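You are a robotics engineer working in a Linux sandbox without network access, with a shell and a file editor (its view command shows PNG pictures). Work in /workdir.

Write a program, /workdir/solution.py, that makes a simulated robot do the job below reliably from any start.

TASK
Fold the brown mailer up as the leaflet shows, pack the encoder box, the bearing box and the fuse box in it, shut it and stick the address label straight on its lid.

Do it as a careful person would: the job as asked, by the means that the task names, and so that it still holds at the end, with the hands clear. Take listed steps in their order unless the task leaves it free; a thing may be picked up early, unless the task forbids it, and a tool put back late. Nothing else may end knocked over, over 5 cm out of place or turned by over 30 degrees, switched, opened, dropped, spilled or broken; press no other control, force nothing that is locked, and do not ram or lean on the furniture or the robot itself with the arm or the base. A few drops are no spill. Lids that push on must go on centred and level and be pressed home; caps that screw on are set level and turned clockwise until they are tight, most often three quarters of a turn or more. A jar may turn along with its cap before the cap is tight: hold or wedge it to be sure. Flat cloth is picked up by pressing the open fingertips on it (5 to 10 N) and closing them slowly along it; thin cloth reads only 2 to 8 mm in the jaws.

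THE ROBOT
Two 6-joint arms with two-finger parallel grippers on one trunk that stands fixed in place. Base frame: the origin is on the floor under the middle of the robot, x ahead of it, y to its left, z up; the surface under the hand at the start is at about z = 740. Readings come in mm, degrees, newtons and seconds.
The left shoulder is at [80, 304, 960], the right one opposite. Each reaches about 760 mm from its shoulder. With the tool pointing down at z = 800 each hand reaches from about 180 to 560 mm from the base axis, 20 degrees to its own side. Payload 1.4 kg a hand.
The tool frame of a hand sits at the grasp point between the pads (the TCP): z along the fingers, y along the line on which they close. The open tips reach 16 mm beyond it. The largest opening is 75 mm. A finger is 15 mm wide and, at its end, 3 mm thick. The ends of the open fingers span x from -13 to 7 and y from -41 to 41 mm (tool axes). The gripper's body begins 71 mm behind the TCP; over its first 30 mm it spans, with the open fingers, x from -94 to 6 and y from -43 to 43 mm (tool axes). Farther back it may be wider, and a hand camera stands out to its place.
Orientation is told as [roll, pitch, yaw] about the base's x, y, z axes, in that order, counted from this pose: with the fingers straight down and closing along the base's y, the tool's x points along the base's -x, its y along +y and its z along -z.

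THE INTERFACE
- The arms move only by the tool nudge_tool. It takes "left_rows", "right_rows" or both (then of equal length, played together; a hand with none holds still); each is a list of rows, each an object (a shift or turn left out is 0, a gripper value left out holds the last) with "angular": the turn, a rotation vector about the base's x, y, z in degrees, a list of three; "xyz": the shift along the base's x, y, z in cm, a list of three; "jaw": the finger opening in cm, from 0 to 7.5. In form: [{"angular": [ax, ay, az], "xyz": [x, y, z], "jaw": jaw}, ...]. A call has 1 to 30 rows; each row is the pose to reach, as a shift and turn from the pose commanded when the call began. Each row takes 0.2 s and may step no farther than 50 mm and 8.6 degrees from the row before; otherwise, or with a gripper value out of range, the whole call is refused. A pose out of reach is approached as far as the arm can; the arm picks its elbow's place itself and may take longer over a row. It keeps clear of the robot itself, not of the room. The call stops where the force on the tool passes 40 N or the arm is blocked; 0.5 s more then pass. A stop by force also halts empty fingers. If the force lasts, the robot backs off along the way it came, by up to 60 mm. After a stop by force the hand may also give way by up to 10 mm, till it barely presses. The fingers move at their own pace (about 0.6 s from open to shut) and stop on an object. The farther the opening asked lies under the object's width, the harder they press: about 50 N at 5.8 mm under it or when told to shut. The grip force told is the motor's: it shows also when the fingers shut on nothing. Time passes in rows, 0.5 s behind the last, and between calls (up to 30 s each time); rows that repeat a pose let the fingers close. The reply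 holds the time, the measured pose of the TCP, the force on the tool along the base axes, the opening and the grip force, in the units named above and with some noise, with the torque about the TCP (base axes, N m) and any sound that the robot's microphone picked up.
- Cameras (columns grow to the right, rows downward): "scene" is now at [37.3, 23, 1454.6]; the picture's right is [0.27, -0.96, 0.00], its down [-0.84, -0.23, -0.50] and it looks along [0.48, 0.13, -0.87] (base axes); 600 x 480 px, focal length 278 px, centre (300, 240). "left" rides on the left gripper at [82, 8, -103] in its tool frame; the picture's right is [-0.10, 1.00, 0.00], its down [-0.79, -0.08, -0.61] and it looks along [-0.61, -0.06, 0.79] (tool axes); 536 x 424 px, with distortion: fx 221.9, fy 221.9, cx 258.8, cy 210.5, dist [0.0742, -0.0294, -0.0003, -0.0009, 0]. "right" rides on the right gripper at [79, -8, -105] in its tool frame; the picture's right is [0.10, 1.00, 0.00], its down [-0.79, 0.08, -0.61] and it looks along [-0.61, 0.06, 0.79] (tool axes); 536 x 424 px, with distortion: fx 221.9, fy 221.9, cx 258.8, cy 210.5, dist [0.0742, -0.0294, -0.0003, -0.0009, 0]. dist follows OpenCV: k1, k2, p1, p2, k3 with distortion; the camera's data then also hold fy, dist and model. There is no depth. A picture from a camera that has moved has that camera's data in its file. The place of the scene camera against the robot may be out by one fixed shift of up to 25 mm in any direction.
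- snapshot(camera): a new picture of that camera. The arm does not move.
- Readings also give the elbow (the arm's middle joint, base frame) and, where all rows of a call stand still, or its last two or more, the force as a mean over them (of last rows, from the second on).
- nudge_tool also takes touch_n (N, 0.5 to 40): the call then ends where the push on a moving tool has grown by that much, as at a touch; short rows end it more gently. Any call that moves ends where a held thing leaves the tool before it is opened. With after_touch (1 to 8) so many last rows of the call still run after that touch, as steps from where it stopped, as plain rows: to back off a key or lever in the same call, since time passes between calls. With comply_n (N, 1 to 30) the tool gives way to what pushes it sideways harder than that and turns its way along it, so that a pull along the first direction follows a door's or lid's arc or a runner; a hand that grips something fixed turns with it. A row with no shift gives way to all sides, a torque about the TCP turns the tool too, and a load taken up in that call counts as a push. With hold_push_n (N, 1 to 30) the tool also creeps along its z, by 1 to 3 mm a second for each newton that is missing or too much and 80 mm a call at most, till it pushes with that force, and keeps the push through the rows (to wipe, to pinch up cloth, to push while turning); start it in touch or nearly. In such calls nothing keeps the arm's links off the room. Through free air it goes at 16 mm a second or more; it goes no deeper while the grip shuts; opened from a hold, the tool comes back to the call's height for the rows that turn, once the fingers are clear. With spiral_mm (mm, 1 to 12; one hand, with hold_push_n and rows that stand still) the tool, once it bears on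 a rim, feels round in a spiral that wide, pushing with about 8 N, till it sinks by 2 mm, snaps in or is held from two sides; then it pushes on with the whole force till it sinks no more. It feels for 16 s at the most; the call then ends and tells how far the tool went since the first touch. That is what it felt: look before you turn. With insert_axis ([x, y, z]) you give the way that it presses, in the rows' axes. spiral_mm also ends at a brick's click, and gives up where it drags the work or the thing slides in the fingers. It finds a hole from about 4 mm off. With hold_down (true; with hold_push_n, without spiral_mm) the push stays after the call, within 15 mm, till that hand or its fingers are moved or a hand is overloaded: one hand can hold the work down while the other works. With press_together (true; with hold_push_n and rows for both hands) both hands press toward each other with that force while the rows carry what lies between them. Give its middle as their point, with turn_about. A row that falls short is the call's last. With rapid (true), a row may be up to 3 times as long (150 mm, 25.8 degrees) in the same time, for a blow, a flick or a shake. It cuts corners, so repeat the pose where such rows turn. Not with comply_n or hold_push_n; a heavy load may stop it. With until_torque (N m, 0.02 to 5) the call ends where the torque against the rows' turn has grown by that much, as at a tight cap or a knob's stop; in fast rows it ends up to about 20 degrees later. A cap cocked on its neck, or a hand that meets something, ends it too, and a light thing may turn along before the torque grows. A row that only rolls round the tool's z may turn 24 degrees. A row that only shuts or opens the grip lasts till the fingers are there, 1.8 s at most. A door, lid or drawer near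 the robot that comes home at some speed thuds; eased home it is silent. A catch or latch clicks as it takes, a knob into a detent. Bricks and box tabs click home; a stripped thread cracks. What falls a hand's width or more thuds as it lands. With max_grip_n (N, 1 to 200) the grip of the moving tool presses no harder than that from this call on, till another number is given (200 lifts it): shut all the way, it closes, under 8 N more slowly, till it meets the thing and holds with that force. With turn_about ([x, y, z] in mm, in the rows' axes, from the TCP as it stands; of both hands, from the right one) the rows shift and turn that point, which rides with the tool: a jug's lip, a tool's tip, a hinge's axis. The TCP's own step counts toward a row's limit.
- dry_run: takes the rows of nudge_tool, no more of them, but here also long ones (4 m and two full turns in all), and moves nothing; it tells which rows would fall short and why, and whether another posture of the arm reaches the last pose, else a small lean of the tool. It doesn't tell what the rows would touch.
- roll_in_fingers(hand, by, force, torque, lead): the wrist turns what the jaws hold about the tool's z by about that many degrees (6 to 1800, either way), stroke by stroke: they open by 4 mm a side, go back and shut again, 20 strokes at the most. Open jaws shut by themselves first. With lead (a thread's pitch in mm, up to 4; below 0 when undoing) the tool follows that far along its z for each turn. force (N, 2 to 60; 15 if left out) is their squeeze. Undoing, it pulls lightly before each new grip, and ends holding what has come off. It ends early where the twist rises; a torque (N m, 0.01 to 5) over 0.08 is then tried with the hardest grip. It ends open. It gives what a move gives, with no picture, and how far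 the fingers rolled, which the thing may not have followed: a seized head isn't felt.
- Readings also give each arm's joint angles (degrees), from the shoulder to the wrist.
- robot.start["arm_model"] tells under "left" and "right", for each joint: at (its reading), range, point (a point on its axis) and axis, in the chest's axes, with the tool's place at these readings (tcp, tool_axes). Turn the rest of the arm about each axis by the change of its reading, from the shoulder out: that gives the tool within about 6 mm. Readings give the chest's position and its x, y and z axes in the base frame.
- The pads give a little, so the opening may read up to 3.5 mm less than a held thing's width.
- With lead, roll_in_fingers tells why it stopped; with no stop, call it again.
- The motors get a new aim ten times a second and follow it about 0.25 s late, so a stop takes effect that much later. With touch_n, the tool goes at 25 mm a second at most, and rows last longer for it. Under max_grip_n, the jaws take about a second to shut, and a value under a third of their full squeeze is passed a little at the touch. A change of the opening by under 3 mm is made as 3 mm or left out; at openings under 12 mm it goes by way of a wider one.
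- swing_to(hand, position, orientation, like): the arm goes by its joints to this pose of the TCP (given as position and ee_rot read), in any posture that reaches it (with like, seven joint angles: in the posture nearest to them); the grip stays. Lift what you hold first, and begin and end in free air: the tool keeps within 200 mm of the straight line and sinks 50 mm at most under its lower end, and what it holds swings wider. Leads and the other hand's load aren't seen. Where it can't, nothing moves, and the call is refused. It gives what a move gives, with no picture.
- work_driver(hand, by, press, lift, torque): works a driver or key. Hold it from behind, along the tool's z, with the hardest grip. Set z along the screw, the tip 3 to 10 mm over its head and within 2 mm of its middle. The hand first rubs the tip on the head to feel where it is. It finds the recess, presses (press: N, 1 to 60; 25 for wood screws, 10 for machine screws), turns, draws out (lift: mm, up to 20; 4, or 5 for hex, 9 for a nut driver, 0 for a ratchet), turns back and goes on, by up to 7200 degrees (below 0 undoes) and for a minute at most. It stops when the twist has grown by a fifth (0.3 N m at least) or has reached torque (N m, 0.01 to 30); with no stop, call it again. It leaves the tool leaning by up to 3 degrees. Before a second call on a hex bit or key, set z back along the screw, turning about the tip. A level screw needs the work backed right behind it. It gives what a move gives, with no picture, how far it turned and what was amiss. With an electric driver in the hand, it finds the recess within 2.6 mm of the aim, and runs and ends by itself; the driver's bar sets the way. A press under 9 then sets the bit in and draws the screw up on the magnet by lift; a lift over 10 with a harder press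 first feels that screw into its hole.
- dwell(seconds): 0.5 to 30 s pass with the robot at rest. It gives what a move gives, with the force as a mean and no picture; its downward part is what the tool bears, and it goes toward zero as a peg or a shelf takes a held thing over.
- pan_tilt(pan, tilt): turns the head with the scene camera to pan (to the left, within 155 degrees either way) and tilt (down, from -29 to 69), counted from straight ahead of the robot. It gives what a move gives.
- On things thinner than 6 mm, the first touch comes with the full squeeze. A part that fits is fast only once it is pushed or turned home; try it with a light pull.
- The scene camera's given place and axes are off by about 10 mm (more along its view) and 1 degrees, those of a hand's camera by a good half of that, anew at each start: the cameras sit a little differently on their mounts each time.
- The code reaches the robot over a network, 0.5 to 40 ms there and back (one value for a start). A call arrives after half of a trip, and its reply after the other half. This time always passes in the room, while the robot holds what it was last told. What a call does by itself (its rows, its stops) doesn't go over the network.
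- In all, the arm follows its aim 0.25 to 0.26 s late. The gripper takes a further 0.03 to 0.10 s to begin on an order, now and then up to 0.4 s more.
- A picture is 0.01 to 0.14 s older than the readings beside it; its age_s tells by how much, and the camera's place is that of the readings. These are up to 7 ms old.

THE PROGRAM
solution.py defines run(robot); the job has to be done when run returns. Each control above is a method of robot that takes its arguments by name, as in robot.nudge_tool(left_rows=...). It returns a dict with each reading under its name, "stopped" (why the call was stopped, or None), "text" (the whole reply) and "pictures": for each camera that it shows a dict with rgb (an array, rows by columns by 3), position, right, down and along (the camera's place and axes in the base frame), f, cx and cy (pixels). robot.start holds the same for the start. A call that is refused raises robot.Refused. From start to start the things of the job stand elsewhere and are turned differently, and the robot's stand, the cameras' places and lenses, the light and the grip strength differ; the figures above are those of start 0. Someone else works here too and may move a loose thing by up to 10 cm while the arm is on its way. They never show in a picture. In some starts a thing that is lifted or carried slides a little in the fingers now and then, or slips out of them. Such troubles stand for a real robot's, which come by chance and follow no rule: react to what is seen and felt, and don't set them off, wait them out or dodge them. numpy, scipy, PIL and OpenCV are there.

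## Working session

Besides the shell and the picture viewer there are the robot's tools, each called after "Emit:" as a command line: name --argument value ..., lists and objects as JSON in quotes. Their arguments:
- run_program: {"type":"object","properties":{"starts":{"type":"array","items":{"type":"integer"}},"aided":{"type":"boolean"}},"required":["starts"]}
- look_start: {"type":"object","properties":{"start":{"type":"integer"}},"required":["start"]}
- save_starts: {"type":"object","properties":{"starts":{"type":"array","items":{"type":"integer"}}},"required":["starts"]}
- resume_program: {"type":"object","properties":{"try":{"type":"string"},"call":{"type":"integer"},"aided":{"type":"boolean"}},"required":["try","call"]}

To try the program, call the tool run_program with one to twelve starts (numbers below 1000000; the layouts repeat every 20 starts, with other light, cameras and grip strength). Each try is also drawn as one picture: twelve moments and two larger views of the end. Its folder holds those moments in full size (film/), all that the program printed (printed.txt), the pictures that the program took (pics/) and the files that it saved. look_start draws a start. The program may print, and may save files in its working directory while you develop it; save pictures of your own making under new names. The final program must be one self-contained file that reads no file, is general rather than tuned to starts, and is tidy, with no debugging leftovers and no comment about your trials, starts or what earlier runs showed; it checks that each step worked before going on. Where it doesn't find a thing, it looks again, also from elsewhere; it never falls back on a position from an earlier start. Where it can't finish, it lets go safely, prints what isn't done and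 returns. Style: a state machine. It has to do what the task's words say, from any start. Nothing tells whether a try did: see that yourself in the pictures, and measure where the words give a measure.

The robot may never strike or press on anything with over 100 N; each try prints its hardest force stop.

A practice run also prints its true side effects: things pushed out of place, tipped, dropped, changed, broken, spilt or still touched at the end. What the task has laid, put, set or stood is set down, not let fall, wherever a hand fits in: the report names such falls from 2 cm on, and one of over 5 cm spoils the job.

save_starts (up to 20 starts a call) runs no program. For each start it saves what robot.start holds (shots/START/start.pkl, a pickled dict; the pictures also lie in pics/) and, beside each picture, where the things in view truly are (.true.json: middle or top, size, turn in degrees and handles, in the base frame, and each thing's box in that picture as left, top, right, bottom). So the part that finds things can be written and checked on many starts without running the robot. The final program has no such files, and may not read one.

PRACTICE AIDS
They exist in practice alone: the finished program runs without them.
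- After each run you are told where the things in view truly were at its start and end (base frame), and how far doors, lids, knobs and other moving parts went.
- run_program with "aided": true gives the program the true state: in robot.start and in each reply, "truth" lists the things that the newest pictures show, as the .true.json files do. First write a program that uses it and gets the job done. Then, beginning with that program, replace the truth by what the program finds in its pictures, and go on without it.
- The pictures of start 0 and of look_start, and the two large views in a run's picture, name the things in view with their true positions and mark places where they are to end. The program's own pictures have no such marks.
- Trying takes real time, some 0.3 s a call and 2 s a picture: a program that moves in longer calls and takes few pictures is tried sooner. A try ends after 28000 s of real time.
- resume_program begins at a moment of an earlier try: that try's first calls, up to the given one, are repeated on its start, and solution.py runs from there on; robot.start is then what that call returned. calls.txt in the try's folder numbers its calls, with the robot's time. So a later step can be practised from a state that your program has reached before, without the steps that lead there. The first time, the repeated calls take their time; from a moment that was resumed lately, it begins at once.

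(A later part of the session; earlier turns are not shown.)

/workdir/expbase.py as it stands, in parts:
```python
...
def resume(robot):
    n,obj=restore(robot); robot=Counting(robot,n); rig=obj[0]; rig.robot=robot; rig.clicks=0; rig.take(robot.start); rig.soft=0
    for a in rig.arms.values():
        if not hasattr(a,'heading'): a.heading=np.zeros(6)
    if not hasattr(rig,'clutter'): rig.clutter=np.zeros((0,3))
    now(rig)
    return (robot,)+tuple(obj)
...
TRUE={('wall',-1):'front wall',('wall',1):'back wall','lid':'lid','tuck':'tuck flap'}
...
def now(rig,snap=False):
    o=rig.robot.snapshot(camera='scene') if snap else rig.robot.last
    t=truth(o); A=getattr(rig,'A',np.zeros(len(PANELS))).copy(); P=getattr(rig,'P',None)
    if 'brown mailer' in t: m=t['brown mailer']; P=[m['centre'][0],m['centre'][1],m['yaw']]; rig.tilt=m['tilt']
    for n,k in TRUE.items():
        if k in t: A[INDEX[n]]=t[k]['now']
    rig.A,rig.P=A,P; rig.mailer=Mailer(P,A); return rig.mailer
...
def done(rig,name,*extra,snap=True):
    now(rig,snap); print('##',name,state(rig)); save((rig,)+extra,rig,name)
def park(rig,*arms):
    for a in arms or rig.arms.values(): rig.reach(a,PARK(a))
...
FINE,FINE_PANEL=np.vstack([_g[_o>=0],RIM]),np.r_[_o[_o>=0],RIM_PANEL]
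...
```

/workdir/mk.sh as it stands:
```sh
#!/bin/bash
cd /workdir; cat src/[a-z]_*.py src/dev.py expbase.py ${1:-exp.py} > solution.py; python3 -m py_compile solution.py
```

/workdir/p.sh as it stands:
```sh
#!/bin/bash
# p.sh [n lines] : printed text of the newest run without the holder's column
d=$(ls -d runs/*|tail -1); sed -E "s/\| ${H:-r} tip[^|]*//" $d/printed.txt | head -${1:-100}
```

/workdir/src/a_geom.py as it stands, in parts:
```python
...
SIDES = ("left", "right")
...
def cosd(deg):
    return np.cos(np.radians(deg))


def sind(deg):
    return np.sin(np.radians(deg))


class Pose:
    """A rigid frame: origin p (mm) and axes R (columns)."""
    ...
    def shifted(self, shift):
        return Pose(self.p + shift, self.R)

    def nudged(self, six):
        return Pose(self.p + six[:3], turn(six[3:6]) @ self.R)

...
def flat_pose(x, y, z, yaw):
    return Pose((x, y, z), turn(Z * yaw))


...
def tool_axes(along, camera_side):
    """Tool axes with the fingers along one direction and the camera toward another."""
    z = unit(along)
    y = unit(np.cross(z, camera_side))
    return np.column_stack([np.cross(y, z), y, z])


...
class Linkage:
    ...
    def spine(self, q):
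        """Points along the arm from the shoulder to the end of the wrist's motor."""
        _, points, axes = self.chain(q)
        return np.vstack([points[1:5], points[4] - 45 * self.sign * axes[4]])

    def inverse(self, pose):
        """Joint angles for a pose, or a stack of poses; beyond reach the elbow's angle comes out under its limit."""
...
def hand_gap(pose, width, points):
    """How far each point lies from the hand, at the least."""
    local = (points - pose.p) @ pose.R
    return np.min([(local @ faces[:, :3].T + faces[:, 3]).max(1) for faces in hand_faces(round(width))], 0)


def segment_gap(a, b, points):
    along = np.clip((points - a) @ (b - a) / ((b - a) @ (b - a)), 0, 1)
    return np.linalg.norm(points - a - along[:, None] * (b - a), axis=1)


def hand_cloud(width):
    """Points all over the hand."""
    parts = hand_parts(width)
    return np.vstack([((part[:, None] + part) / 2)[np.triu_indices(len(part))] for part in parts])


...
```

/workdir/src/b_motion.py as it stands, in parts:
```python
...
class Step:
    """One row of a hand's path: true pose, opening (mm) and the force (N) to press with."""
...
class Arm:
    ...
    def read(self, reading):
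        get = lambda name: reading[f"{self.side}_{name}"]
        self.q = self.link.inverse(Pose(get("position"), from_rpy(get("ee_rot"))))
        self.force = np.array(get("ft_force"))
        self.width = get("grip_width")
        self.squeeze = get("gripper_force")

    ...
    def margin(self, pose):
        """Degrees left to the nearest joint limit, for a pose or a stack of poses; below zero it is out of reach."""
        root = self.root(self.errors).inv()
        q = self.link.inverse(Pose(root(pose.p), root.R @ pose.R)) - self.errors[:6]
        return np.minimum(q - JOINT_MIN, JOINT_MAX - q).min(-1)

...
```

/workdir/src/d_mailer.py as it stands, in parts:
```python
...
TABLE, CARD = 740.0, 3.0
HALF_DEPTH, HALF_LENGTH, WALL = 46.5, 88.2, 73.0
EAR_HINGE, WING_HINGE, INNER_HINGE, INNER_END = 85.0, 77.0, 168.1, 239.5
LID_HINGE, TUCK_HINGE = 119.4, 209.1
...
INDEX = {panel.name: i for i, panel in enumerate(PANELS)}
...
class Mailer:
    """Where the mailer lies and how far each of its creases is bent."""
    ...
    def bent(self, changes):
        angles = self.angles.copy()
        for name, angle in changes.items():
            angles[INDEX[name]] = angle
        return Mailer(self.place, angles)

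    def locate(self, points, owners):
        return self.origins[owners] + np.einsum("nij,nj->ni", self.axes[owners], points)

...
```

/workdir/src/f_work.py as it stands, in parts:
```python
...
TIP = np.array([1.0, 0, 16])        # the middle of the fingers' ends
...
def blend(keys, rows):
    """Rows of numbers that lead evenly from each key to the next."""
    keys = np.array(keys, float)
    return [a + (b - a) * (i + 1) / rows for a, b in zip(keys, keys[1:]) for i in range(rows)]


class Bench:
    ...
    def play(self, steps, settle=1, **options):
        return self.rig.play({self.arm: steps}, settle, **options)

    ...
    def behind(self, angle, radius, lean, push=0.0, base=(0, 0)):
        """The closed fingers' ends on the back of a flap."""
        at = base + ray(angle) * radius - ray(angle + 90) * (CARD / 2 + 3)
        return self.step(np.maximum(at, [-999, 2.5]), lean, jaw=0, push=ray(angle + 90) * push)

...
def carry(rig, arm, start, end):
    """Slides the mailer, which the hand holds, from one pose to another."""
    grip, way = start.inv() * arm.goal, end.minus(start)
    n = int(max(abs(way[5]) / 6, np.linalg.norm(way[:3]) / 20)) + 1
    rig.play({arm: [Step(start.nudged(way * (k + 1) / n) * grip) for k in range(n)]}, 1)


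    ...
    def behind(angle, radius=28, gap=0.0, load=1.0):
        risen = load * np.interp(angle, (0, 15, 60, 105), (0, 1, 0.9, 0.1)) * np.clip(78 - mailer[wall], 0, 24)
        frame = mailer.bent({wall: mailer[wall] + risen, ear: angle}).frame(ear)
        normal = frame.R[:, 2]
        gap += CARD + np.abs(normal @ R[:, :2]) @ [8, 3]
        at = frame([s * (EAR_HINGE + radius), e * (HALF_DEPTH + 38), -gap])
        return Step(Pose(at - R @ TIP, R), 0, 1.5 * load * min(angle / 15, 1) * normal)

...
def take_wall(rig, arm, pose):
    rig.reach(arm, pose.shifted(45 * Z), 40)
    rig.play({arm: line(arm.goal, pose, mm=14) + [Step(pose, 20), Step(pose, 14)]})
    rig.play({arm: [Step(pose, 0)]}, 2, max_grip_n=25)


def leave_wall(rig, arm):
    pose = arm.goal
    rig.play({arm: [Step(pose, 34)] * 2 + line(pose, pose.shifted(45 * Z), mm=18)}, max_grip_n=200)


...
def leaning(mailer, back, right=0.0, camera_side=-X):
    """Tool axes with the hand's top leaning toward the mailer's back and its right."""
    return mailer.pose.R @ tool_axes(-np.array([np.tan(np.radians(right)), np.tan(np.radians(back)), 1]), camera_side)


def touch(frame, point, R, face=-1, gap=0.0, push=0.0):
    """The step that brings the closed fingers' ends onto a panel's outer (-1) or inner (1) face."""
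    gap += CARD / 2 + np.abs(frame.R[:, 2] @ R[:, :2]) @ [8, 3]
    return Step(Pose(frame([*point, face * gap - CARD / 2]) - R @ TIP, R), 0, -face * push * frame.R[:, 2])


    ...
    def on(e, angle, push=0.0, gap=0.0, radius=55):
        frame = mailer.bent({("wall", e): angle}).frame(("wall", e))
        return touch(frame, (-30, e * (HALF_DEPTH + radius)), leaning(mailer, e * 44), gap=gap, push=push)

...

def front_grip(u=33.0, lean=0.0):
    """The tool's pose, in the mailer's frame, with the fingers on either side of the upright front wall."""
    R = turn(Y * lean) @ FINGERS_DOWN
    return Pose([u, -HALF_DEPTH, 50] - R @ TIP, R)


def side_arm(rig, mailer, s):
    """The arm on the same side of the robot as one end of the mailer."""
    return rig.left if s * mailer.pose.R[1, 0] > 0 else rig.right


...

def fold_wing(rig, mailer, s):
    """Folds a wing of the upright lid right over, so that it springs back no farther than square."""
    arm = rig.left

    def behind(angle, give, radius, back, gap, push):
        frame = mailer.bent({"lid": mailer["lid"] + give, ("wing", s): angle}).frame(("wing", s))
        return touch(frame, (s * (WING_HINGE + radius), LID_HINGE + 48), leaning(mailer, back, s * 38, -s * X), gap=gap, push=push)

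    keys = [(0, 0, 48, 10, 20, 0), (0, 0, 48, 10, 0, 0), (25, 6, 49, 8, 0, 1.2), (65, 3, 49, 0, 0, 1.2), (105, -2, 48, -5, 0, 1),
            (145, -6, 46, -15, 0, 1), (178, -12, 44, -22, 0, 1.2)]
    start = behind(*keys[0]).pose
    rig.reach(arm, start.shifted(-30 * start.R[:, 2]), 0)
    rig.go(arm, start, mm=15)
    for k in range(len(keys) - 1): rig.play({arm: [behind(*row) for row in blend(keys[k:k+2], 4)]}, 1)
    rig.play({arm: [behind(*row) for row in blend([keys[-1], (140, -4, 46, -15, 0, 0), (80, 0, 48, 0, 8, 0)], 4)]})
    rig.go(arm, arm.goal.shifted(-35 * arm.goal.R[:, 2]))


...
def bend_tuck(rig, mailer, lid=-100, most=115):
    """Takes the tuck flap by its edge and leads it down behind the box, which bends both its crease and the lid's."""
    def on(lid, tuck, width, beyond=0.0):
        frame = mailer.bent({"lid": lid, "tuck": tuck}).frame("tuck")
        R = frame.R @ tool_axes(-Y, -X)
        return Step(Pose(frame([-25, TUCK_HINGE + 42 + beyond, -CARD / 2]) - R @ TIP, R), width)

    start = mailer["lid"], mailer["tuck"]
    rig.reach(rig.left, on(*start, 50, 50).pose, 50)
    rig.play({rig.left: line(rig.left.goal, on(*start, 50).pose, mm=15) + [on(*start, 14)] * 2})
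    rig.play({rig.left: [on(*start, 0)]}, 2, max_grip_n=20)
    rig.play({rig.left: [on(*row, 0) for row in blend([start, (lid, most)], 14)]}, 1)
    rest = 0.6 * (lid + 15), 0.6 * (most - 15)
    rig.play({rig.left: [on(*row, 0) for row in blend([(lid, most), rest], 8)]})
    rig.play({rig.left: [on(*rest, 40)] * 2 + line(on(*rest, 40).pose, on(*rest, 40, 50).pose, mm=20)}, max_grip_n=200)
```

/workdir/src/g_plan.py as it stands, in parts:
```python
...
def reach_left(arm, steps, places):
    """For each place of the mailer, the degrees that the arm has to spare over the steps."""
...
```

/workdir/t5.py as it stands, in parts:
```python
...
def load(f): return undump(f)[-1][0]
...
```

View /workdir/v/a.png

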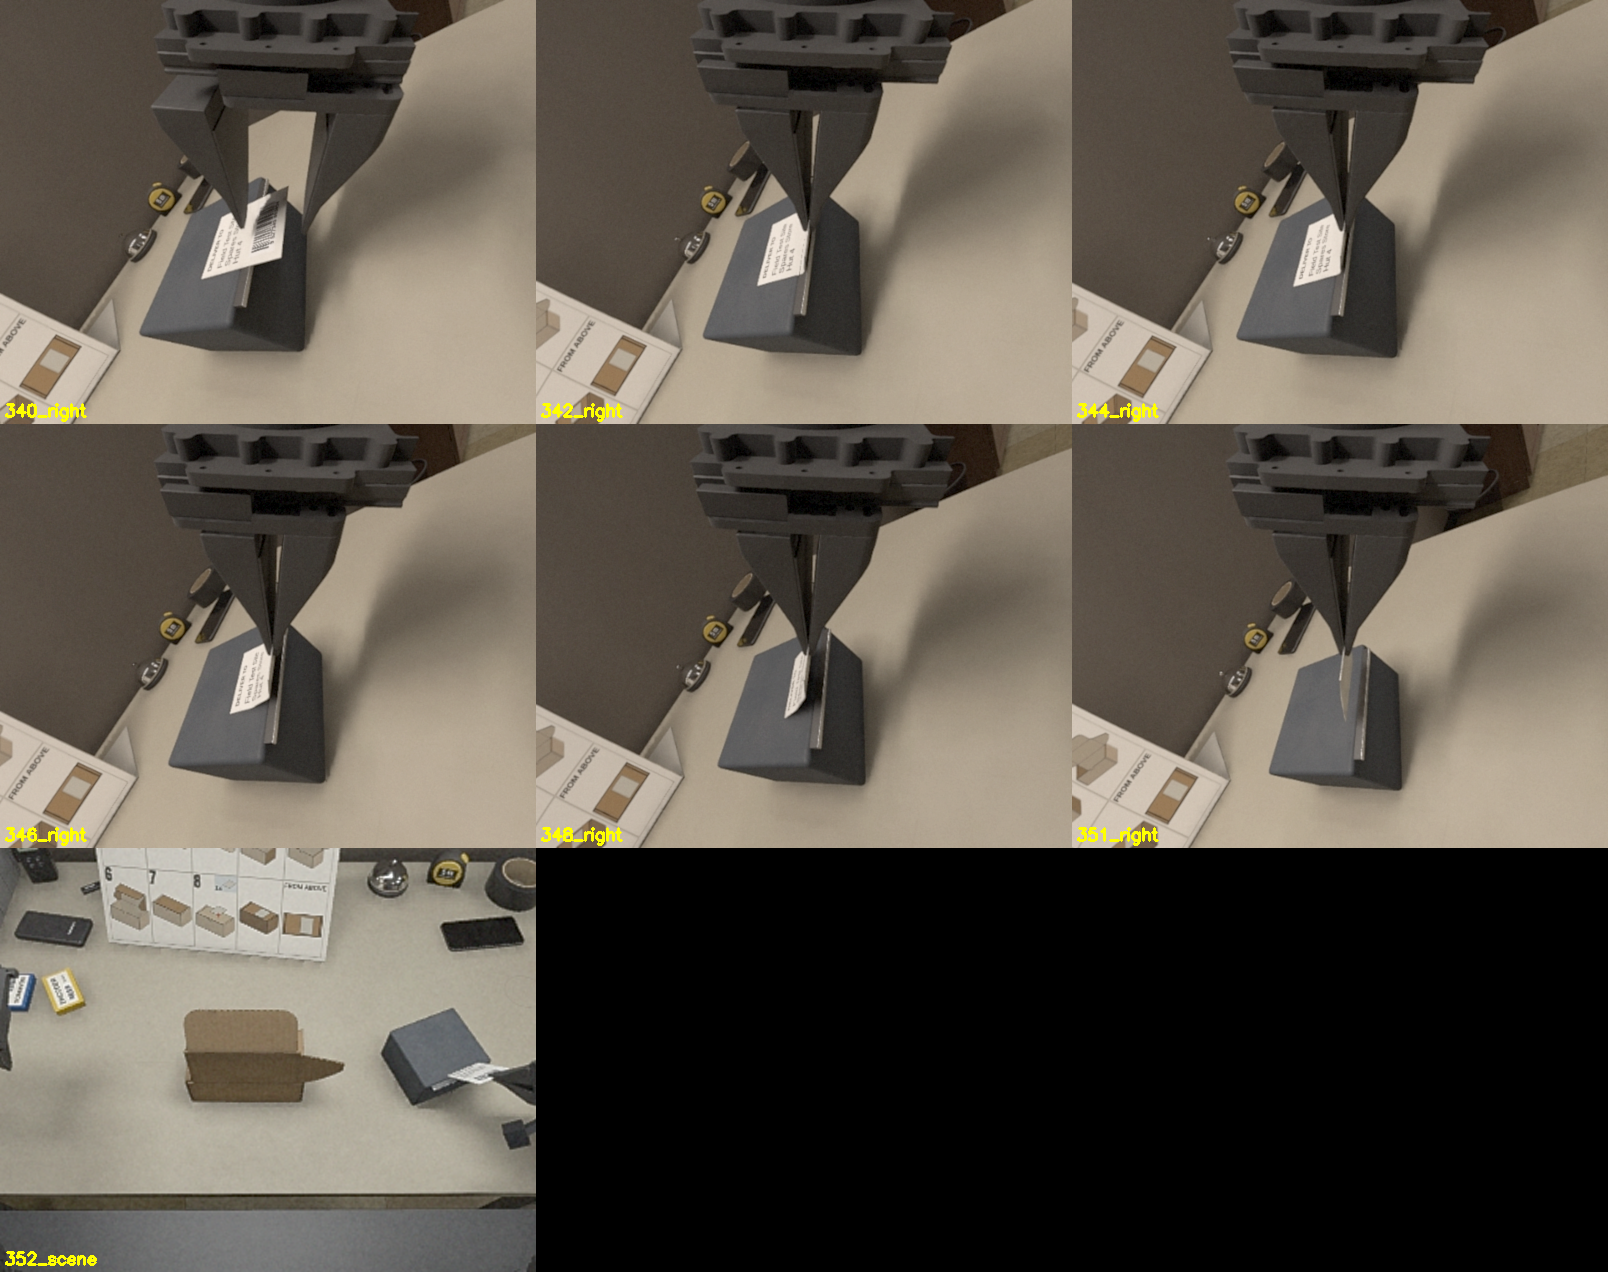

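```bash
cd /workdir; python3 - <<'E'
s=open('src/f_work.py').read()
a=s.index('def front_grip'); b=s.index('def side_arm')
s=s[:a]+'''def front_grip(s, lean=20.0):
    """The tool's pose, in the mailer's frame, with the fingers on either side of the upright front wall near one end."""
    R = tool_axes([-s * sind(lean), 0, -cosd(lean)], s * X)
    return Pose([s * 42, -HALF_DEPTH, 50] - R @ TIP, R)


'''+s[b:]
a=s.index('def side_arm'); b=s.index('def fold_wing')
s=s[:a]+s[b:]
s=s.replace("    arm = rig.left\n\n    def behind(angle, give","    arm = rig.right if s > 0 else rig.left\n\n    def behind(angle, give")
s=s.replace('''    keys = [(0, 0, 48, 10, 20, 0), (0, 0, 48, 10, 0, 0), (25, 6, 49, 8, 0, 1.2), (65, 3, 49, 0, 0, 1.2), (105, -2, 48, -5, 0, 1),
            (145, -6, 46, -15, 0, 1), (178, -12, 44, -22, 0, 1.2)]''','''    keys = [(0, 0, 48, 6, 20, 0), (0, 0, 48, 6, 0, 0), (25, 8, 49, 4, 0, 1.8), (65, 5, 49, 0, 0, 1.8), (105, -2, 48, -8, 0, 1.3),
            (145, -6, 46, -20, 0, 1.2), (178, -12, 44, -28, 0, 1.5)]''')
s=s.replace('''    for k in range(len(keys) - 1): rig.play({arm: [behind(*row) for row in blend(keys[k:k+2], 4)]}, 1)
    rig.play({arm: [behind(*row) for row in blend([keys[-1], (140''','''    rig.play({arm: [behind(*row) for row in blend(keys, 4)]}, 2)
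    rig.play({arm: [behind(*row) for row in blend([keys[-1], (140''')
open('src/f_work.py','w').write(s)
E
cat > exp.py <<'E'
def main(robot):
    robot,rig,*_=resume(robot); L,R=rig.left,rig.right
    TOUCH.append(1); m=now(rig)
    take_wall(rig,L,m.pose*front_grip(-1)); carry(rig,L,m.pose,flat_pose(385,30,743,-75)); done(rig,'t1')
    fold_wing(rig,now(rig),1); leave_wall(rig,L); park(rig,L); done(rig,'w1'); m=now(rig)
    take_wall(rig,R,m.pose*front_grip(1)); carry(rig,R,m.pose,flat_pose(385,-10,743,-105)); done(rig,'t2')
    fold_wing(rig,now(rig),-1); done(rig,'w2'); m=now(rig)
    carry(rig,R,m.pose,flat_pose(370,40,743,-45)); done(rig,'t3')
    bend_tuck(rig,now(rig)); done(rig,'bent')
E
./mk.sh
```

```text
(no output)
```

Emit:
resume_program --try "124_start4" --call 244 --aided true

```text
start 4: the program ran to its end; ended at 491 s after 19 calls; force stops 0; side effects: parcel front is still touched; picture: runs/129_start4/film.png
truly, at the start (base frame, mm): brown mailer middle [381.0, 39.0, 741.0], turned -94.0 degrees; encoder box middle [578.0, 373.0, 748.0], turned 28.0 degrees; brown mailer inside top [385.0, 39.0, 743.0], turned -94.0 degrees; bearing box middle [576.0, 457.0, 748.0], turned 180.0 degrees; fuse box middle [517.0, 258.0, 748.0], turned -120.0 degrees; address label middle [377.0, -287.0, 815.0], turned -67.0 degrees; label feeder middle [420.0, -268.0, 777.0], turned -67.0 degrees; brown mailer right inner wall middle [368.0, -165.0, 741.0], turned to -0.0 degrees (shut 90.0, open 0.0); brown mailer right wall top middle [371.0, -126.0, 741.0], turned to -0.0 degrees (shut 90.0, open 0.0); brown mailer right outer wall middle [373.0, -86.0, 741.0], turned to -0.0 degrees (shut 90.0, open 0.0); brown mailer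 right front ear middle [293.0, -61.0, 741.0], turned to -0.0 degrees (shut 90.0, open 0.0); brown mailer right back ear middle [456.0, -71.0, 741.0], turned to 0.0 degrees (shut 90.0, open 0.0); brown mailer left inner wall middle [394.0, 242.0, 741.0], turned to -0.0 degrees (shut 90.0, open 0.0); brown mailer right lid wing middle [537.0, -74.0, 741.0], turned to 0.0 degrees (shut 90.0, open 0.0)
truly, at the end (base frame, mm): brown mailer middle [394.0, -9.0, 743.0], turned -105.0 degrees; encoder box middle [578.0, 373.0, 748.0], turned 28.0 degrees; brown mailer inside top [397.0, -10.0, 745.0], turned -105.0 degrees; bearing box middle [576.0, 457.0, 748.0], turned 180.0 degrees; fuse box middle [293.0, 559.0, 748.0], turned -154.0 degrees; address label middle [377.0, -287.0, 815.0], turned -67.0 degrees; brown mailer right front ear middle [346.0, -85.0, 777.0], turned to 89.4 degrees (shut 90.0, open 0.0); brown mailer front wall middle [347.0, 3.0, 778.0], turned to 89.9 degrees (shut 90.0, open 0.0); brown mailer right wall top middle [370.0, -92.0, 816.0], turned to 87.7 degrees (shut 90.0, open 0.0); brown mailer right inner wall middle [372.0, -88.0, 780.0], turned to 91.7 degrees (shut 90.0, open 0.0); brown mailer right outer wall middle [370.0, -95.0, 779.0], turned to 89.6 degrees (shut 90.0, open 0.0); brown mailer right lid wing middle [389.0, -90.0, 858.0], turned to 86.4 degrees (shut 90.0, open 0.0); brown mailer back wall middle [438.0, -21.0, 781.0], turned to 89.2 degrees (shut 90.0, open 0.0); brown mailer lid middle [435.0, -21.0, 863.0], turned to 3.2 degrees (shut 90.0, open 0.0); brown mailer left wall top middle [413.0, 73.0, 817.0], turned to 86.9 degrees (shut 90.0, open 0.0); brown mailer left inner wall middle [413.0, 70.0, 782.0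], turned to 92.5 degrees (shut 90.0, open 0.0)
truly, parts that move: brown mailer right inner wall turns from 90 (shut) to 0 (open) degrees: -0 at the start, -0 to 91.7 on the way, 91.7 at the end; brown mailer right wall top turns from 90 (shut) to 0 (open) degrees: -0 at the start, -0 to 87.7 on the way, 87.7 at the end; brown mailer right outer wall turns from 90 (shut) to 0 (open) degrees: -0 at the start, -0 to 89.6 on the way, 89.6 at the end; brown mailer right front ear turns from 90 (shut) to 0 (open) degrees: -0 at the start, -0 to 89.4 on the way, 89.4 at the end; brown mailer right back ear turns from 90 (shut) to 0 (open) degrees: 0 at the start, 0 to 89.4 on the way, 89.4 at the end; brown mailer left inner wall turns from 90 (shut) to 0 (open) degrees: -0 at the start, -0 to 95.1 on the way, 92.5 at the end; brown mailer right lid wing turns from 90 (shut) to 0 (open) degrees: 0 at the start, 0 to 172 on the way, 86.4 at the end; brown mailer tuck flap turns from 90 (shut) to 0 (open) degrees: 19.6 at the start, 19.4 to 19.6 on the way, 19.4 at the end
restored /workdir/runs/124_start4/ck_244_formed.pkl 0.7
[246] take_wall: l[-42.5 -46.7  50.7] e[-0.5 -0.2  0.7] w14 M[375.  63.   0.] F=89 Rt=88 |l  |r 
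[247] take_wall: l[-41.7 -46.6  50.6] e[ 0.3 -0.2  0.6] w3 M[375.  63.   0.]  |l f-:F-1@[-21,-1,2] f+:F0@[7,0,13] |r 
[248] carry: l[-40.9 -47.9  51.1] e[0.8 1.1 1.1] w3 M[388.  32. -74.] t1 F=90 |l f-:F1@[9,1,18] f+:F-2@[-20,2,3] |r 
## t1 M[388.  32. -74.] t1 F=90 B=91 Lid=4 T=20 Lo=90 Lt=87 Li=93 Lfe=89 Lbe=89 Ro=88 Rt=88 Ri=92 Rfe=89 Rbe=89
== checkpoint t1: call 249 t=458.0
[251] fold_wing: r[122.9  63.1 118. ] e[-1.4 -4.  -3.6] w0 M[387.  31. -74.]  |l  |r 
[252] fold_wing: r[ 35.3  44.2 119. ] e[ 2.  -2.3 -0.8] w0 M[385.  32. -75.] Lid=-2 Rw=172 |l  |r f-:Lid-1@[-22,1,2] f-:Rw-4@[-9,-3,9] f+:Lid-8@[-28,7,-16] f+:T-2@[5,25,-54] f+:Rw-7@[-27,7,-17] body:T1@[10,26,-61]
[253] fold_wing: r[102.    6.5 115.2] e[-0.1  4.9  0.2] w0 M[385.  32. -75.] Ro=90 Rw=92 |l  |r 
[254] fold_wing: r[125.2   3.7 142.4] e[ 1.6  1.8 -0.2] w0 M[385.  32. -75.] B=89 Lid=2 |l  |r 
[255] leave_wall: l[-36.7 -46.4  95.5] e[3.1 0.6 0.4] w34 M[385.  32. -75.]  |l  |r 
## w1 M[385.  32. -75.] F=90 B=89 Lid=3 T=19 Lo=90 Lt=87 Li=93 Lfe=89 Lbe=89 Ro=90 Rt=88 Ri=92 Rfe=89 Rbe=89 Rw=91
== checkpoint w1: call 257 t=477.1
[260] take_wall: r[ 42.2 -48.9  53.3] e[ 0.5 -1.4  3.3] w14 M[386.  32. -75.] Rw=86 |l  |r f-:Rw2@[10,-34,-70] body:Rw-1@[8,-44,-74]
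[261] take_wall: r[ 42.5 -46.9  52.6] e[0.8 0.5 2.6] w3 M[386.  32. -75.]  |l  |r f-:F-0@[6,0,-5] f+:F0@[-21,0,5] body:Rw-2@[8,-43,-74]
[262] carry: r[ 41.6 -48.6  54. ] e[-2.3  5.7  3.9] w3 M[ 393.   -9. -104.] t2  |l  |r f-:F-3@[5,-3,-4] f+:F2@[-9,-2,18] body:Rw-1@[9,-43,-71]
## t2 M[ 394.   -9. -105.] t2 F=90 B=89 Lid=3 T=19 Lo=90 Lt=87 Li=93 Lfe=89 Lbe=89 Ro=90 Rt=88 Ri=92 Rfe=89 Rbe=89 Rw=86
== checkpoint t2: call 263 t=490.9
OUT OF REACH reach left -17.4 [505.7 120.5 898.9] [  5.   77.4  13.4 105.5  52.4  79.7]
aborted
```

```bash
cd /workdir; ./p.sh 60 | cut -c1-250
```

```text
restored /workdir/runs/124_start4/ck_244_formed.pkl 0.7
[246] take_wall: l[-42.5 -46.7  50.7] e[-0.5 -0.2  0.7] w14 M[375.  63.   0.] F=89 Rt=88 |l  |r 
[247] take_wall: l[-41.7 -46.6  50.6] e[ 0.3 -0.2  0.6] w3 M[375.  63.   0.]  |l f-:F-1@[-21,-1,2] f+:F0@[7,0,13] |r 
[248] carry: l[-40.9 -47.9  51.1] e[0.8 1.1 1.1] w3 M[388.  32. -74.] t1 F=90 |l f-:F1@[9,1,18] f+:F-2@[-20,2,3] |r 
## t1 M[388.  32. -74.] t1 F=90 B=91 Lid=4 T=20 Lo=90 Lt=87 Li=93 Lfe=89 Lbe=89 Ro=88 Rt=88 Ri=92 Rfe=89 Rbe=89
== checkpoint t1: call 249 t=458.0
[251] fold_wing: r[122.9  63.1 118. ] e[-1.4 -4.  -3.6] w0 M[387.  31. -74.]  |l  |r 
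[252] fold_wing: r[ 35.3  44.2 119. ] e[ 2.  -2.3 -0.8] w0 M[385.  32. -75.] Lid=-2 Rw=172 |l  |r f-:Lid-1@[-22,1,2] f-:Rw-4@[-9,-3,9] f+:Lid-8@[-28,7,-16] f+:T-2@[5,25,-54] f+:Rw-7@[-27,7,-17] body:T1@[10,26,-61]
[253] fold_wing: r[102.    6.5 115.2] e[-0.1  4.9  0.2] w0 M[385.  32. -75.] Ro=90 Rw=92 |l  |r 
[254] fold_wing: r[125.2   3.7 142.4] e[ 1.6  1.8 -0.2] w0 M[385.  32. -75.] B=89 Lid=2 |l  |r 
[255] leave_wall: l[-36.7 -46.4  95.5] e[3.1 0.6 0.4] w34 M[385.  32. -75.]  |l  |r 
## w1 M[385.  32. -75.] F=90 B=89 Lid=3 T=19 Lo=90 Lt=87 Li=93 Lfe=89 Lbe=89 Ro=90 Rt=88 Ri=92 Rfe=89 Rbe=89 Rw=91
== checkpoint w1: call 257 t=477.1
[260] take_wall: r[ 42.2 -48.9  53.3] e[ 0.5 -1.4  3.3] w14 M[386.  32. -75.] Rw=86 |l  |r f-:Rw2@[10,-34,-70] body:Rw-1@[8,-44,-74]
[261] take_wall: r[ 42.5 -46.9  52.6] e[0.8 0.5 2.6] w3 M[386.  32. -75.]  |l  |r f-:F-0@[6,0,-5] f+:F0@[-21,0,5] body:Rw-2@[8,-43,-74]
[262] carry: r[ 41.6 -48.6  54. ] e[-2.3  5.7  3.9] w3 M[ 393.   -9. -104.] t2  |l  |r f-:F-3@[5,-3,-4] f+:F2@[-9,-2,18] body:Rw-1@[9,-43,-71]
## t2 M[ 394.   -9. -105.] t2 F=90 B=89 Lid=3 T=19 Lo=90 Lt=87 Li=93 Lfe=89 Lbe=89 Ro=90 Rt=88 Ri=92 Rfe=89 Rbe=89 Rw=86
== checkpoint t2: call 263 t=490.9
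OUT OF REACH reach left -17.4 [505.7 120.5 898.9] [  5.   77.4  13.4 105.5  52.4  79.7]
aborted
```

```bash
cd /workdir; cat > t9.py <<'E'
from vt import *
import pickle
st=pickle.load(open('shots/4/start.pkl','rb'))
A={s:Arm(s,st) for s in SIDES}
FORMED=Mailer((0,0,0)).bent({n:90 for n in TRUE if n not in('lid','tuck') and n[0]!='wing'}).bent({'lid':3,'tuck':20})
places=np.array([(x,y,a) for x in range(320,441,20) for y in range(-60,161,20) for a in range(-180,180,15)],float)
def wing(s,cam,out):
    m=FORMED
    def behind(angle, give, radius, back, gap, push):
        frame = m.bent({"lid": m["lid"] + give, ("wing", s): angle}).frame(("wing", s))
        return touch(frame, (s * (WING_HINGE + radius), LID_HINGE + 48), leaning(m, back, s * out, cam * s * X), gap=gap, push=push)
    keys = [(0, 0, 48, 6, 20, 0), (0, 0, 48, 6, 0, 0), (25, 8, 49, 4, 0, 1.8), (65, 5, 49, 0, 0, 1.8), (105, -2, 48, -8, 0, 1.3),(145, -6, 46, -20, 0, 1.2), (178, -12, 44, -28, 0, 1.5)]
    return [behind(*keys[0])]+[behind(*r) for r in blend(keys,2)]
def grip(u,cam,lean):
    R = tool_axes([-sind(lean), 0, -cosd(lean)], cam * X); P=Pose(np.array([u, -HALF_DEPTH, 793]) - R @ TIP, R)
    return [Step(P),Step(P.shifted(45*Z))]
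def show(tag,sp):
    o=[]
    for x in (340,380,420):
        k=np.nonzero(places[:,0]==x)[0]; b=k[sp[k].argmax()]
        ok=places[k][sp[k]>6]
        o.append(f'x{x}: {sp[b]:3.0f}@{places[b,1]:.0f},{places[b,2]:.0f}'+(f' y{ok[:,1].min():.0f}..{ok[:,1].max():.0f} a{sorted(set(ok[:,2].astype(int).tolist()))}' if len(ok) else ''))
    print(tag,' | '.join(o))
if __name__=='__main__':
  for s in (-1,1):
    for cam,out in ((-1,38),(-1,25),(1,40)):
        for p,h in (('left','right'),('right','left')):
            a=reach_left(A[p],wing(s,cam,out),places)
            b=np.maximum(*[reach_left(A[h],grip(-s*45,c,-s*10),places) for c in(-1,1)])
            sp=np.minimum(a,b)
            if sp.max()>0: show(f's{s} {"up" if cam<0 else "down"}{out} {p[0]}',sp)
E
python3 t9.py
```

```text
s-1 up38 l x340:  25@120,-90 y-60..160 a[-105, -90, -75] | x380:  22@100,-90 y-60..160 a[-105, -90, -75] | x420:  19@80,-90 y0..140 a[-90, -75]
s-1 up38 r x340:  22@0,105 y-60..80 a[90, 105] | x380:  17@-60,90 y-60..120 a[90, 105] | x420:  14@-40,90 y-60..100 a[90, 105]
s-1 up25 l x340:  24@140,-90 y-60..160 a[-105, -90, -75] | x380:  21@120,-90 y-60..160 a[-105, -90, -75] | x420:  17@100,-90 y20..140 a[-90, -75]
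s-1 up25 r x340:  12@20,105 y-60..80 a[90, 105] | x380:  13@-60,90 y-60..-20 a[90] | x420:  12@-40,90 y-60..0 a[90]
s-1 down40 l x340:  30@-60,-90 y-60..160 a[-105, -90, -75, -60, -45, -30] | x380:  30@-60,-90 y-60..160 a[-105, -90, -75, -60, -45, -30, -15, 0] | x420:  30@-60,-90 y-60..160 a[-90, -75, -60, -45, -30]
s-1 down40 r x340:  30@-60,90 y-60..160 a[60, 75, 90, 105] | x380:  30@0,90 y-60..160 a[45, 60, 75, 90, 105] | x420:  27@160,75 y-60..160 a[45, 60, 75, 90]
s1 up38 l x340:  24@100,90 y-60..160 a[75, 90] | x380:  19@80,90 y-60..120 a[75, 90] | x420:  14@40,90 y-60..60 a[75, 90]
s1 up38 r x340:  19@0,-75 y-60..80 a[-90, -75] | x380:  15@-60,-90 y-60..120 a[-90, -75] | x420:  16@-60,-90 y-60..0 a[-90]
s1 up25 l x340:  19@120,90 y-60..160 a[75, 90] | x380:  16@80,90 y20..100 a[90] | x420:  12@40,90 y0..60 a[90]
s1 up25 r x340:  19@-40,-75 y-60..60 a[-90, -75] | x380:  12@40,-75 y-60..100 a[-90, -75] | x420:  13@-60,-90 y-60..-20 a[-90]
s1 down40 l x340:  30@-60,90 y-60..140 a[75, 90, 105, 120] | x380:  30@-60,90 y-60..100 a[75, 90, 105, 120, 135] | x420:  26@-60,105 y-60..80 a[90, 105, 120, 135]
s1 down40 r x340:  30@-60,-105 y-60..160 a[-150, -135, -120, -105, -90, -75] | x380:  30@-60,-120 y-60..160 a[-180, -165, -150, -135, -120, -105, -90, -75] | x420:  30@-40,-105 y-60..160 a[-165, -150, -135, -120, -105, -90]
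```

```bash
cd /workdir; cat > t10.py <<'E'
from t9 import *
def wing2(s,out,fwd,cam=-1,at=None):
    m=FORMED if at is None else Mailer(at,FORMED.angles)
    def behind(angle, give, radius, back, gap, push):
        frame = m.bent({"lid": m["lid"] + give, ("wing", s): angle}).frame(("wing", s))
        return touch(frame, (s * (WING_HINGE + radius), LID_HINGE + 48), leaning(m, back, s * out, cam * s * X), gap=gap, push=push)
    keys = [(0, 0, 48, 6, 0, 0), (65, 5, 49, 0, 0, 1.8), (105, -2, 48, -.3*fwd, 0, 1.3),(145, -6, 46, -.7*fwd, 0, 1.2), (178, -12, 44, -fwd, 0, 1.5)]
    return [behind(*r).pose for r in blend(keys,2)]
m=Mailer((380,50,-87),FORMED.angles).bent({('wing',1):88})
P=m.locate(FINE,FINE_PANEL); W=P[FINE_PANEL==INDEX['wing',1]]
me=m.bent({'lid':-9,('wing',-1):175}); Q=me.locate(FINE,FINE_PANEL); LT=Q[(FINE_PANEL==INDEX['lid'])|(FINE_PANEL==INDEX['tuck'])]
def cloud(a,p):
    sp=a.link.spine(a.link.inverse(p)); return sp
for u0,lean in ((42,20),(28,24),(22,30),(35,12),(15,36)):
    R=tool_axes([-sind(lean),0,-cosd(lean)],X); H=m.pose*Pose(np.array([u0,-HALF_DEPTH,50])-R@TIP,R)
    o=f'{u0} {lean} wing gap {hand_gap(H,3,W).min()-1.5:.0f} margin {A["right"].margin(H):.0f}:'
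    for out,fwd,cam in ((38,28,-1),(38,20,-1),(46,20,-1),(46,28,-1),(42,24,1)):
        ps=wing2(-1,out,fwd,cam,m.place)
        g=min(hand_gap(H,3,p(hand_cloud(0))).min() for p in ps)
        sp=cloud(A['right'],H); g2=min(min(segment_gap(a,b,p(hand_cloud(0))).min() for a,b in zip(sp,sp[1:])) for p in ps)-36
        o+=f' [{out},{fwd},{cam}: {g:.0f}/{g2:.0f} lid{hand_gap(ps[-1],0,LT).min():.0f} m{min(A["left"].margin(p) for p in ps):.0f}]'
    print(o)
E
python3 t10.py
```

```text
42 20 wing gap -3 margin 57: [38,28,-1: 21/1 lid0 m10] [38,20,-1: 23/8 lid-2 m10] [46,20,-1: 26/28 lid-4 m12] [46,28,-1: 24/22 lid-2 m12] [42,24,1: 8/10 lid-4 m41]
28 24 wing gap 2 margin 61: [38,28,-1: 19/1 lid0 m10] [38,20,-1: 19/7 lid-2 m10] [46,20,-1: 23/27 lid-4 m12] [46,28,-1: 22/21 lid-2 m12] [42,24,1: 4/10 lid-4 m41]
22 30 wing gap -2 margin 65: [38,28,-1: 25/15 lid0 m10] [38,20,-1: 25/21 lid-2 m10] [46,20,-1: 29/42 lid-4 m12] [46,28,-1: 28/36 lid-2 m12] [42,24,1: 4/23 lid-4 m41]
35 12 wing gap 14 margin 47: [38,28,-1: -4/-26 lid0 m10] [38,20,-1: 3/-18 lid-2 m10] [46,20,-1: 13/-3 lid-4 m12] [46,28,-1: 12/-11 lid-2 m12] [42,24,1: -5/-20 lid-4 m41]
15 36 wing gap -6 margin 61: [38,28,-1: 30/28 lid0 m10] [38,20,-1: 31/34 lid-2 m10] [46,20,-1: 35/55 lid-4 m12] [46,28,-1: 33/49 lid-2 m12] [42,24,1: 6/34 lid-4 m41]
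```

```bash
cd /workdir; python3 - <<'E'
s=open('t10.py').read()
s=s.replace("((42,20),(28,24),(22,30),(35,12),(15,36))","((30,18),(35,12),(45,5),(50,0))").replace("((38,28,-1),(38,20,-1),(46,20,-1),(46,28,-1),(42,24,1))","((52,24,-1),(56,28,-1),(50,28,1),(55,28,1),(60,32,1))")
exec(s)
E
```

```text
30 18 wing gap 10 margin 54: [52,24,-1: 17/21 lid-4 m13] [56,28,-1: 19/29 lid-6 m13] [50,28,1: 0/5 lid1 m37] [55,28,1: 5/15 lid2 m33] [60,32,1: 6/22 lid3 m28]
35 12 wing gap 14 margin 47: [52,24,-1: 13/6 lid-4 m13] [56,28,-1: 13/14 lid-6 m13] [50,28,1: -0/-9 lid1 m37] [55,28,1: -0/-1 lid2 m33] [60,32,1: 4/7 lid3 m28]
45 5 wing gap 16 margin 40: [52,24,-1: 10/-3 lid-4 m13] [56,28,-1: 9/3 lid-6 m13] [50,28,1: -1/-24 lid1 m37] [55,28,1: -0/-16 lid2 m33] [60,32,1: 1/-6 lid3 m28]
50 0 wing gap 19 margin 35: [52,24,-1: 7/-6 lid-4 m13] [56,28,-1: 6/-4 lid-6 m13] [50,28,1: -8/-35 lid1 m37] [55,28,1: -0/-28 lid2 m33] [60,32,1: -3/-19 lid3 m28]
```

```bash
cd /workdir; python3 - <<'E'
s=open('src/f_work.py').read()
s=s.replace("def front_grip(s, lean=20.0):","def front_grip(s, lean=18.0):").replace("Pose([s * 42, -HALF_DEPTH, 50]","Pose([s * 30, -HALF_DEPTH, 50]")
s=s.replace("leaning(mailer, back, s * 38, -s * X), gap=gap","leaning(mailer, back, s * np.interp(angle, (0, 150), (40, 50)), -s * X), gap=gap")
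s=s.replace("(145, -6, 46, -20, 0, 1.2), (178, -12, 44, -28, 0, 1.5)]","(145, -6, 45, -21, 0, 1.2), (178, -12, 42, -30, 0, 1.5)]")
open('src/f_work.py','w').write(s)
E
cat > exp.py <<'E'
def main(robot):
    robot,rig,*_=resume(robot); L,R=rig.left,rig.right
    TOUCH.append(1); m=now(rig)
    take_wall(rig,L,m.pose*front_grip(-1)); carry(rig,L,m.pose,flat_pose(380,40,743,-84)); done(rig,'t1')
    fold_wing(rig,now(rig),1); leave_wall(rig,L); park(rig,L); done(rig,'w1'); m=now(rig)
    take_wall(rig,R,m.pose*front_grip(1)); carry(rig,R,m.pose,flat_pose(380,70,743,-89)); done(rig,'t2')
    fold_wing(rig,now(rig),-1); done(rig,'w2'); m=now(rig)
    carry(rig,R,m.pose,flat_pose(370,40,743,-45)); done(rig,'t3')
    bend_tuck(rig,now(rig)); done(rig,'bent')
E
./mk.sh
```

```text
(no output)
```

Emit:
resume_program --try "129_start4" --call 244 --aided true

```text
start 4: the program ran to its end; ended at 506 s after 26 calls; force stops 0; side effects: parcel front is still touched; parcel flap is still touched; picture: runs/130_start4/film.png
truly, at the start (base frame, mm): brown mailer middle [381.0, 39.0, 741.0], turned -94.0 degrees; encoder box middle [578.0, 373.0, 748.0], turned 28.0 degrees; brown mailer inside top [385.0, 39.0, 743.0], turned -94.0 degrees; bearing box middle [576.0, 457.0, 748.0], turned 180.0 degrees; fuse box middle [517.0, 258.0, 748.0], turned -120.0 degrees; address label middle [377.0, -287.0, 815.0], turned -67.0 degrees; label feeder middle [420.0, -268.0, 777.0], turned -67.0 degrees; brown mailer right inner wall middle [368.0, -165.0, 741.0], turned to -0.0 degrees (shut 90.0, open 0.0); brown mailer right wall top middle [371.0, -126.0, 741.0], turned to -0.0 degrees (shut 90.0, open 0.0); brown mailer right outer wall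 middle [373.0, -86.0, 741.0], turned to -0.0 degrees (shut 90.0, open 0.0); brown mailer right front ear middle [293.0, -61.0, 741.0], turned to -0.0 degrees (shut 90.0, open 0.0); brown mailer right back ear middle [456.0, -71.0, 741.0], turned to 0.0 degrees (shut 90.0, open 0.0); brown mailer left inner wall middle [394.0, 242.0, 741.0], turned to -0.0 degrees (shut 90.0, open 0.0); brown mailer right lid wing middle [537.0, -74.0, 741.0], turned to 0.0 degrees (shut 90.0, open 0.0)
truly, at the end (base frame, mm): brown mailer middle [378.0, 40.0, 745.0], turned -47.0 degrees; encoder box middle [578.0, 373.0, 748.0], turned 28.0 degrees; brown mailer inside top [381.0, 43.0, 747.0], turned -47.0 degrees; bearing box middle [576.0, 457.0, 748.0], turned 180.0 degrees; fuse box middle [293.0, 559.0, 748.0], turned -154.0 degrees; address label middle [377.0, -287.0, 815.0], turned -67.0 degrees; brown mailer front wall middle [344.0, 9.0, 785.0], turned to 86.7 degrees (shut 90.0, open 0.0); brown mailer right front ear middle [417.0, -40.0, 782.0], turned to 89.3 degrees (shut 90.0, open 0.0); brown mailer right wall top middle [440.0, -20.0, 817.0], turned to 88.3 degrees (shut 90.0, open 0.0); brown mailer right outer wall middle [440.0, -24.0, 781.0], turned to 89.6 degrees (shut 90.0, open 0.0); brown mailer right lid wing middle [450.0, 2.0, 858.0], turned to 91.5 degrees (shut 90.0, open 0.0); brown mailer back wall middle [414.0, 74.0, 779.0], turned to 88.8 degrees (shut 90.0, open 0.0); brown mailer left lid wing middle [346.0, 114.0, 860.0], turned to 91.1 degrees (shut 90.0, open 0.0); brown mailer lid middle [418.0, 75.0, 860.0], turned to 4.2 degrees (shut 90.0, open 0.0); brown mailer left wall top middle [324.0, 105.0, 819.0], turned to 87.8 degrees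 (shut 90.0, open 0.0); brown mailer left inner wall middle [325.0, 101.0, 784.0], turned to 91.6 degrees (shut 90.0, open 0.0)
truly, parts that move: brown mailer right inner wall turns from 90 (shut) to 0 (open) degrees: -0 at the start, -0 to 91.7 on the way, 91.2 at the end; brown mailer right wall top turns from 90 (shut) to 0 (open) degrees: -0 at the start, -0 to 88.3 on the way, 88.3 at the end; brown mailer right outer wall turns from 90 (shut) to 0 (open) degrees: -0 at the start, -0 to 89.6 on the way, 89.6 at the end; brown mailer right front ear turns from 90 (shut) to 0 (open) degrees: -0 at the start, -0 to 89.3 on the way, 89.3 at the end; brown mailer right back ear turns from 90 (shut) to 0 (open) degrees: 0 at the start, 0 to 0 on the way, 0 at the end; brown mailer left inner wall turns from 90 (shut) to 0 (open) degrees: -0 at the start, -0 to 92.6 on the way, 91.6 at the end; brown mailer right lid wing turns from 90 (shut) to 0 (open) degrees: 0 at the start, 0 to 172 on the way, 91.5 at the end; brown mailer back wall turns from 90 (shut) to 0 (open) degrees: 91 at the start, 87.7 to 91 on the way, 88.8 at the end
 take_wall: l[-30.2 -46.2  50.6] e[-0.2 -0.7  0.6] w3 M[375.  62.   0.]  |l f-:F-1@[7,-1,-7] f+:F1@[-6,-1,18] |r 
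[248] carry: l[-30.  -47.6  51.1] e[1.  1.2 1. ] w3 M[383.  40. -83.] t1 F=90 |l f-:F1@[9,1,14] f+:F-2@[-21,2,2] |r 
## t1 M[383.  40. -83.] t1 F=90 B=91 Lid=4 T=20 Lo=90 Lt=87 Li=93 Lfe=89 Lbe=89 Ro=90 Rt=88 Ri=92 Rfe=89 Rbe=89
== checkpoint t1: call 249 t=458.6
[251] fold_wing: r[126.   65.2 121.7] e[ 0.9 -2.   0.2] w0 M[382.  40. -83.] t1  |l  |r 
[252] fold_wing: r[ 35.6  39.7 116.2] e[ 0.8 -5.2 -3.6] w0 M[381.  40. -84.] B=88 Lid=-1 Rw=172 |l  |r f-:Rw2@[-11,2,18] f+:Lid-2@[-31,11,-11] f+:Rw-3@[-32,10,-10]
[253] fold_wing: r[100.5   6.4 116.2] e[-0.3  5.7  1. ] w0 M[381.  40. -84.] B=89 Lid=2 Rw=92 |l  |r 
[254] fold_wing: r[126.    4.  141.5] e[0.3 2.9 1.8] w0 M[381.  40. -84.]  |l  |r 
[255] leave_wall: l[-28.3 -46.   95.4] e[1.6 1.4 0.3] w34 M[381.  40. -84.]  |l  |r 
## w1 M[381.  40. -84.] F=90 B=89 Lid=2 T=19 Lo=90 Lt=87 Li=92 Lfe=89 Lbe=89 Ro=90 Rt=88 Ri=92 Rfe=89 Rbe=89 Rw=92
== checkpoint w1: call 257 t=477.9
[259] take_wall: r[ 33.  -47.8  51. ] e[ 3.  -1.2  1. ] w14 M[381.  40. -84.]  |l  |r 
[260] take_wall: r[ 33.4 -46.9  50.6] e[ 2.3 -0.3  0.7] w3 M[381.  41. -84.]  |l  |r f-:F-0@[8,0,8] f+:F0@[-21,0,2]
[261] carry: r[ 32.2 -48.   50.9] e[ 0.  -0.9  0.9] w3 M[380.  73. -88.]  |l  |r f-:F-2@[4,-2,-6] f+:F1@[-17,-1,11]
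## t2 M[380.  73. -88.] F=90 B=89 Lid=2 T=19 Lo=90 Lt=87 Li=92 Lfe=89 Lbe=89 Ro=90 Rt=88 Ri=92 Rfe=89 Rbe=89 Rw=92
== checkpoint t2: call 262 t=489.7
[264] fold_wing: l[-125.9   71.9  119.7] e[-0.9 -0.4 -0.4] w0 M[379.  73. -88.]  |l  |r 
[265] fold_wing: l[-36.7  44.8 119.6] e[ 0.3 -2.1 -0.5] w0 M[380.  72. -89.] Lid=-2 Lw=172 |l f-:Lid-7@[-27,-6,-13] f-:Lw-7@[-26,-7,-12] f+:Lid-0@[-13,-1,14] f+:Lw-3@[-10,3,13] |r 
[266] fold_wing: l[-102.1    3.5  119.1] e[-0.5  4.2  0.9] w0 M[381.  72. -89.] Lw=91 |l  |r 
[267] fold_wing: l[-129.     5.6  143.5] e[-2.4  6.7  0.8] w0 M[381.  72. -89.] Lid=2 |l  |r 
## w2 M[381.  72. -89.] F=89 B=89 Lid=2 T=19 Lo=90 Lt=87 Li=92 Lfe=89 Lbe=89 Lw=91 Ro=90 Rt=88 Ri=92 Rfe=89 Rbe=89 Rw=92
== checkpoint w2: call 268 t=503.6
[269] carry: r[ 32.3 -46.   57.3] e[4.  5.8 7.3] w3 M[378.  40. -47.] t4 F=87 Lid=4 |l  |r f+:F-5@[-13,5,6]
## t3 M[378.  40. -47.] t4 F=87 B=89 Lid=4 T=19 Lo=90 Lt=88 Li=92 Lfe=89 Lbe=89 Lw=91 Ro=90 Rt=88 Ri=91 Rfe=89 Rbe=89 Rw=92
== checkpoint t3: call 270 t=506.0
OUT OF REACH reach left -11.8 [ 363.2   59.  1003.8] [ 38.2  43.8  43.3  99.8 101.7  11.9]
aborted
```

```bash
cd /workdir; python3 - <<'E'
s=open('src/f_work.py').read()
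s=s.replace('''        R = frame.R @ tool_axes(-Y, -X)
        return Step(Pose(frame([-25, TUCK_HINGE + 42 + beyond, -CARD / 2]) - R @ TIP, R), width)''','''        R = frame.R @ tool_axes([sind(30), -cosd(30), 0], -X)
        return Step(Pose(frame([-25, TUCK_HINGE + 40, -CARD / 2]) - R @ (TIP + Z * beyond), R), width)''')
s=s.replace("on(*start, 50, 50).pose, 50)","on(*start, 50, 40).pose, 50)").replace("on(*rest, 40, 50).pose","on(*rest, 40, 45).pose")
s=s.replace("rig.play({arm: [Step(start.nudged(way * (k + 1) / n) * grip) for k in range(n)]}, 1)","rig.play({arm: [Step(start.nudged(way * (k + 1) / n) * grip, push=-2 * Z) for k in range(n)]}, 1)")
open('src/f_work.py','w').write(s)
E
cat > exp.py <<'E'
def main(robot):
    robot,rig,*_=resume(robot); L,R=rig.left,rig.right
    TOUCH.append(1); m=now(rig)
    rig.play({R:[Step(R.goal.shifted(-Z*2),push=-3*Z)]},2)
    bend_tuck(rig,now(rig)); done(rig,'bent')
    leave_wall(rig,R); park(rig); done(rig,'open')
E
./mk.sh
```

```text
(no output)
```

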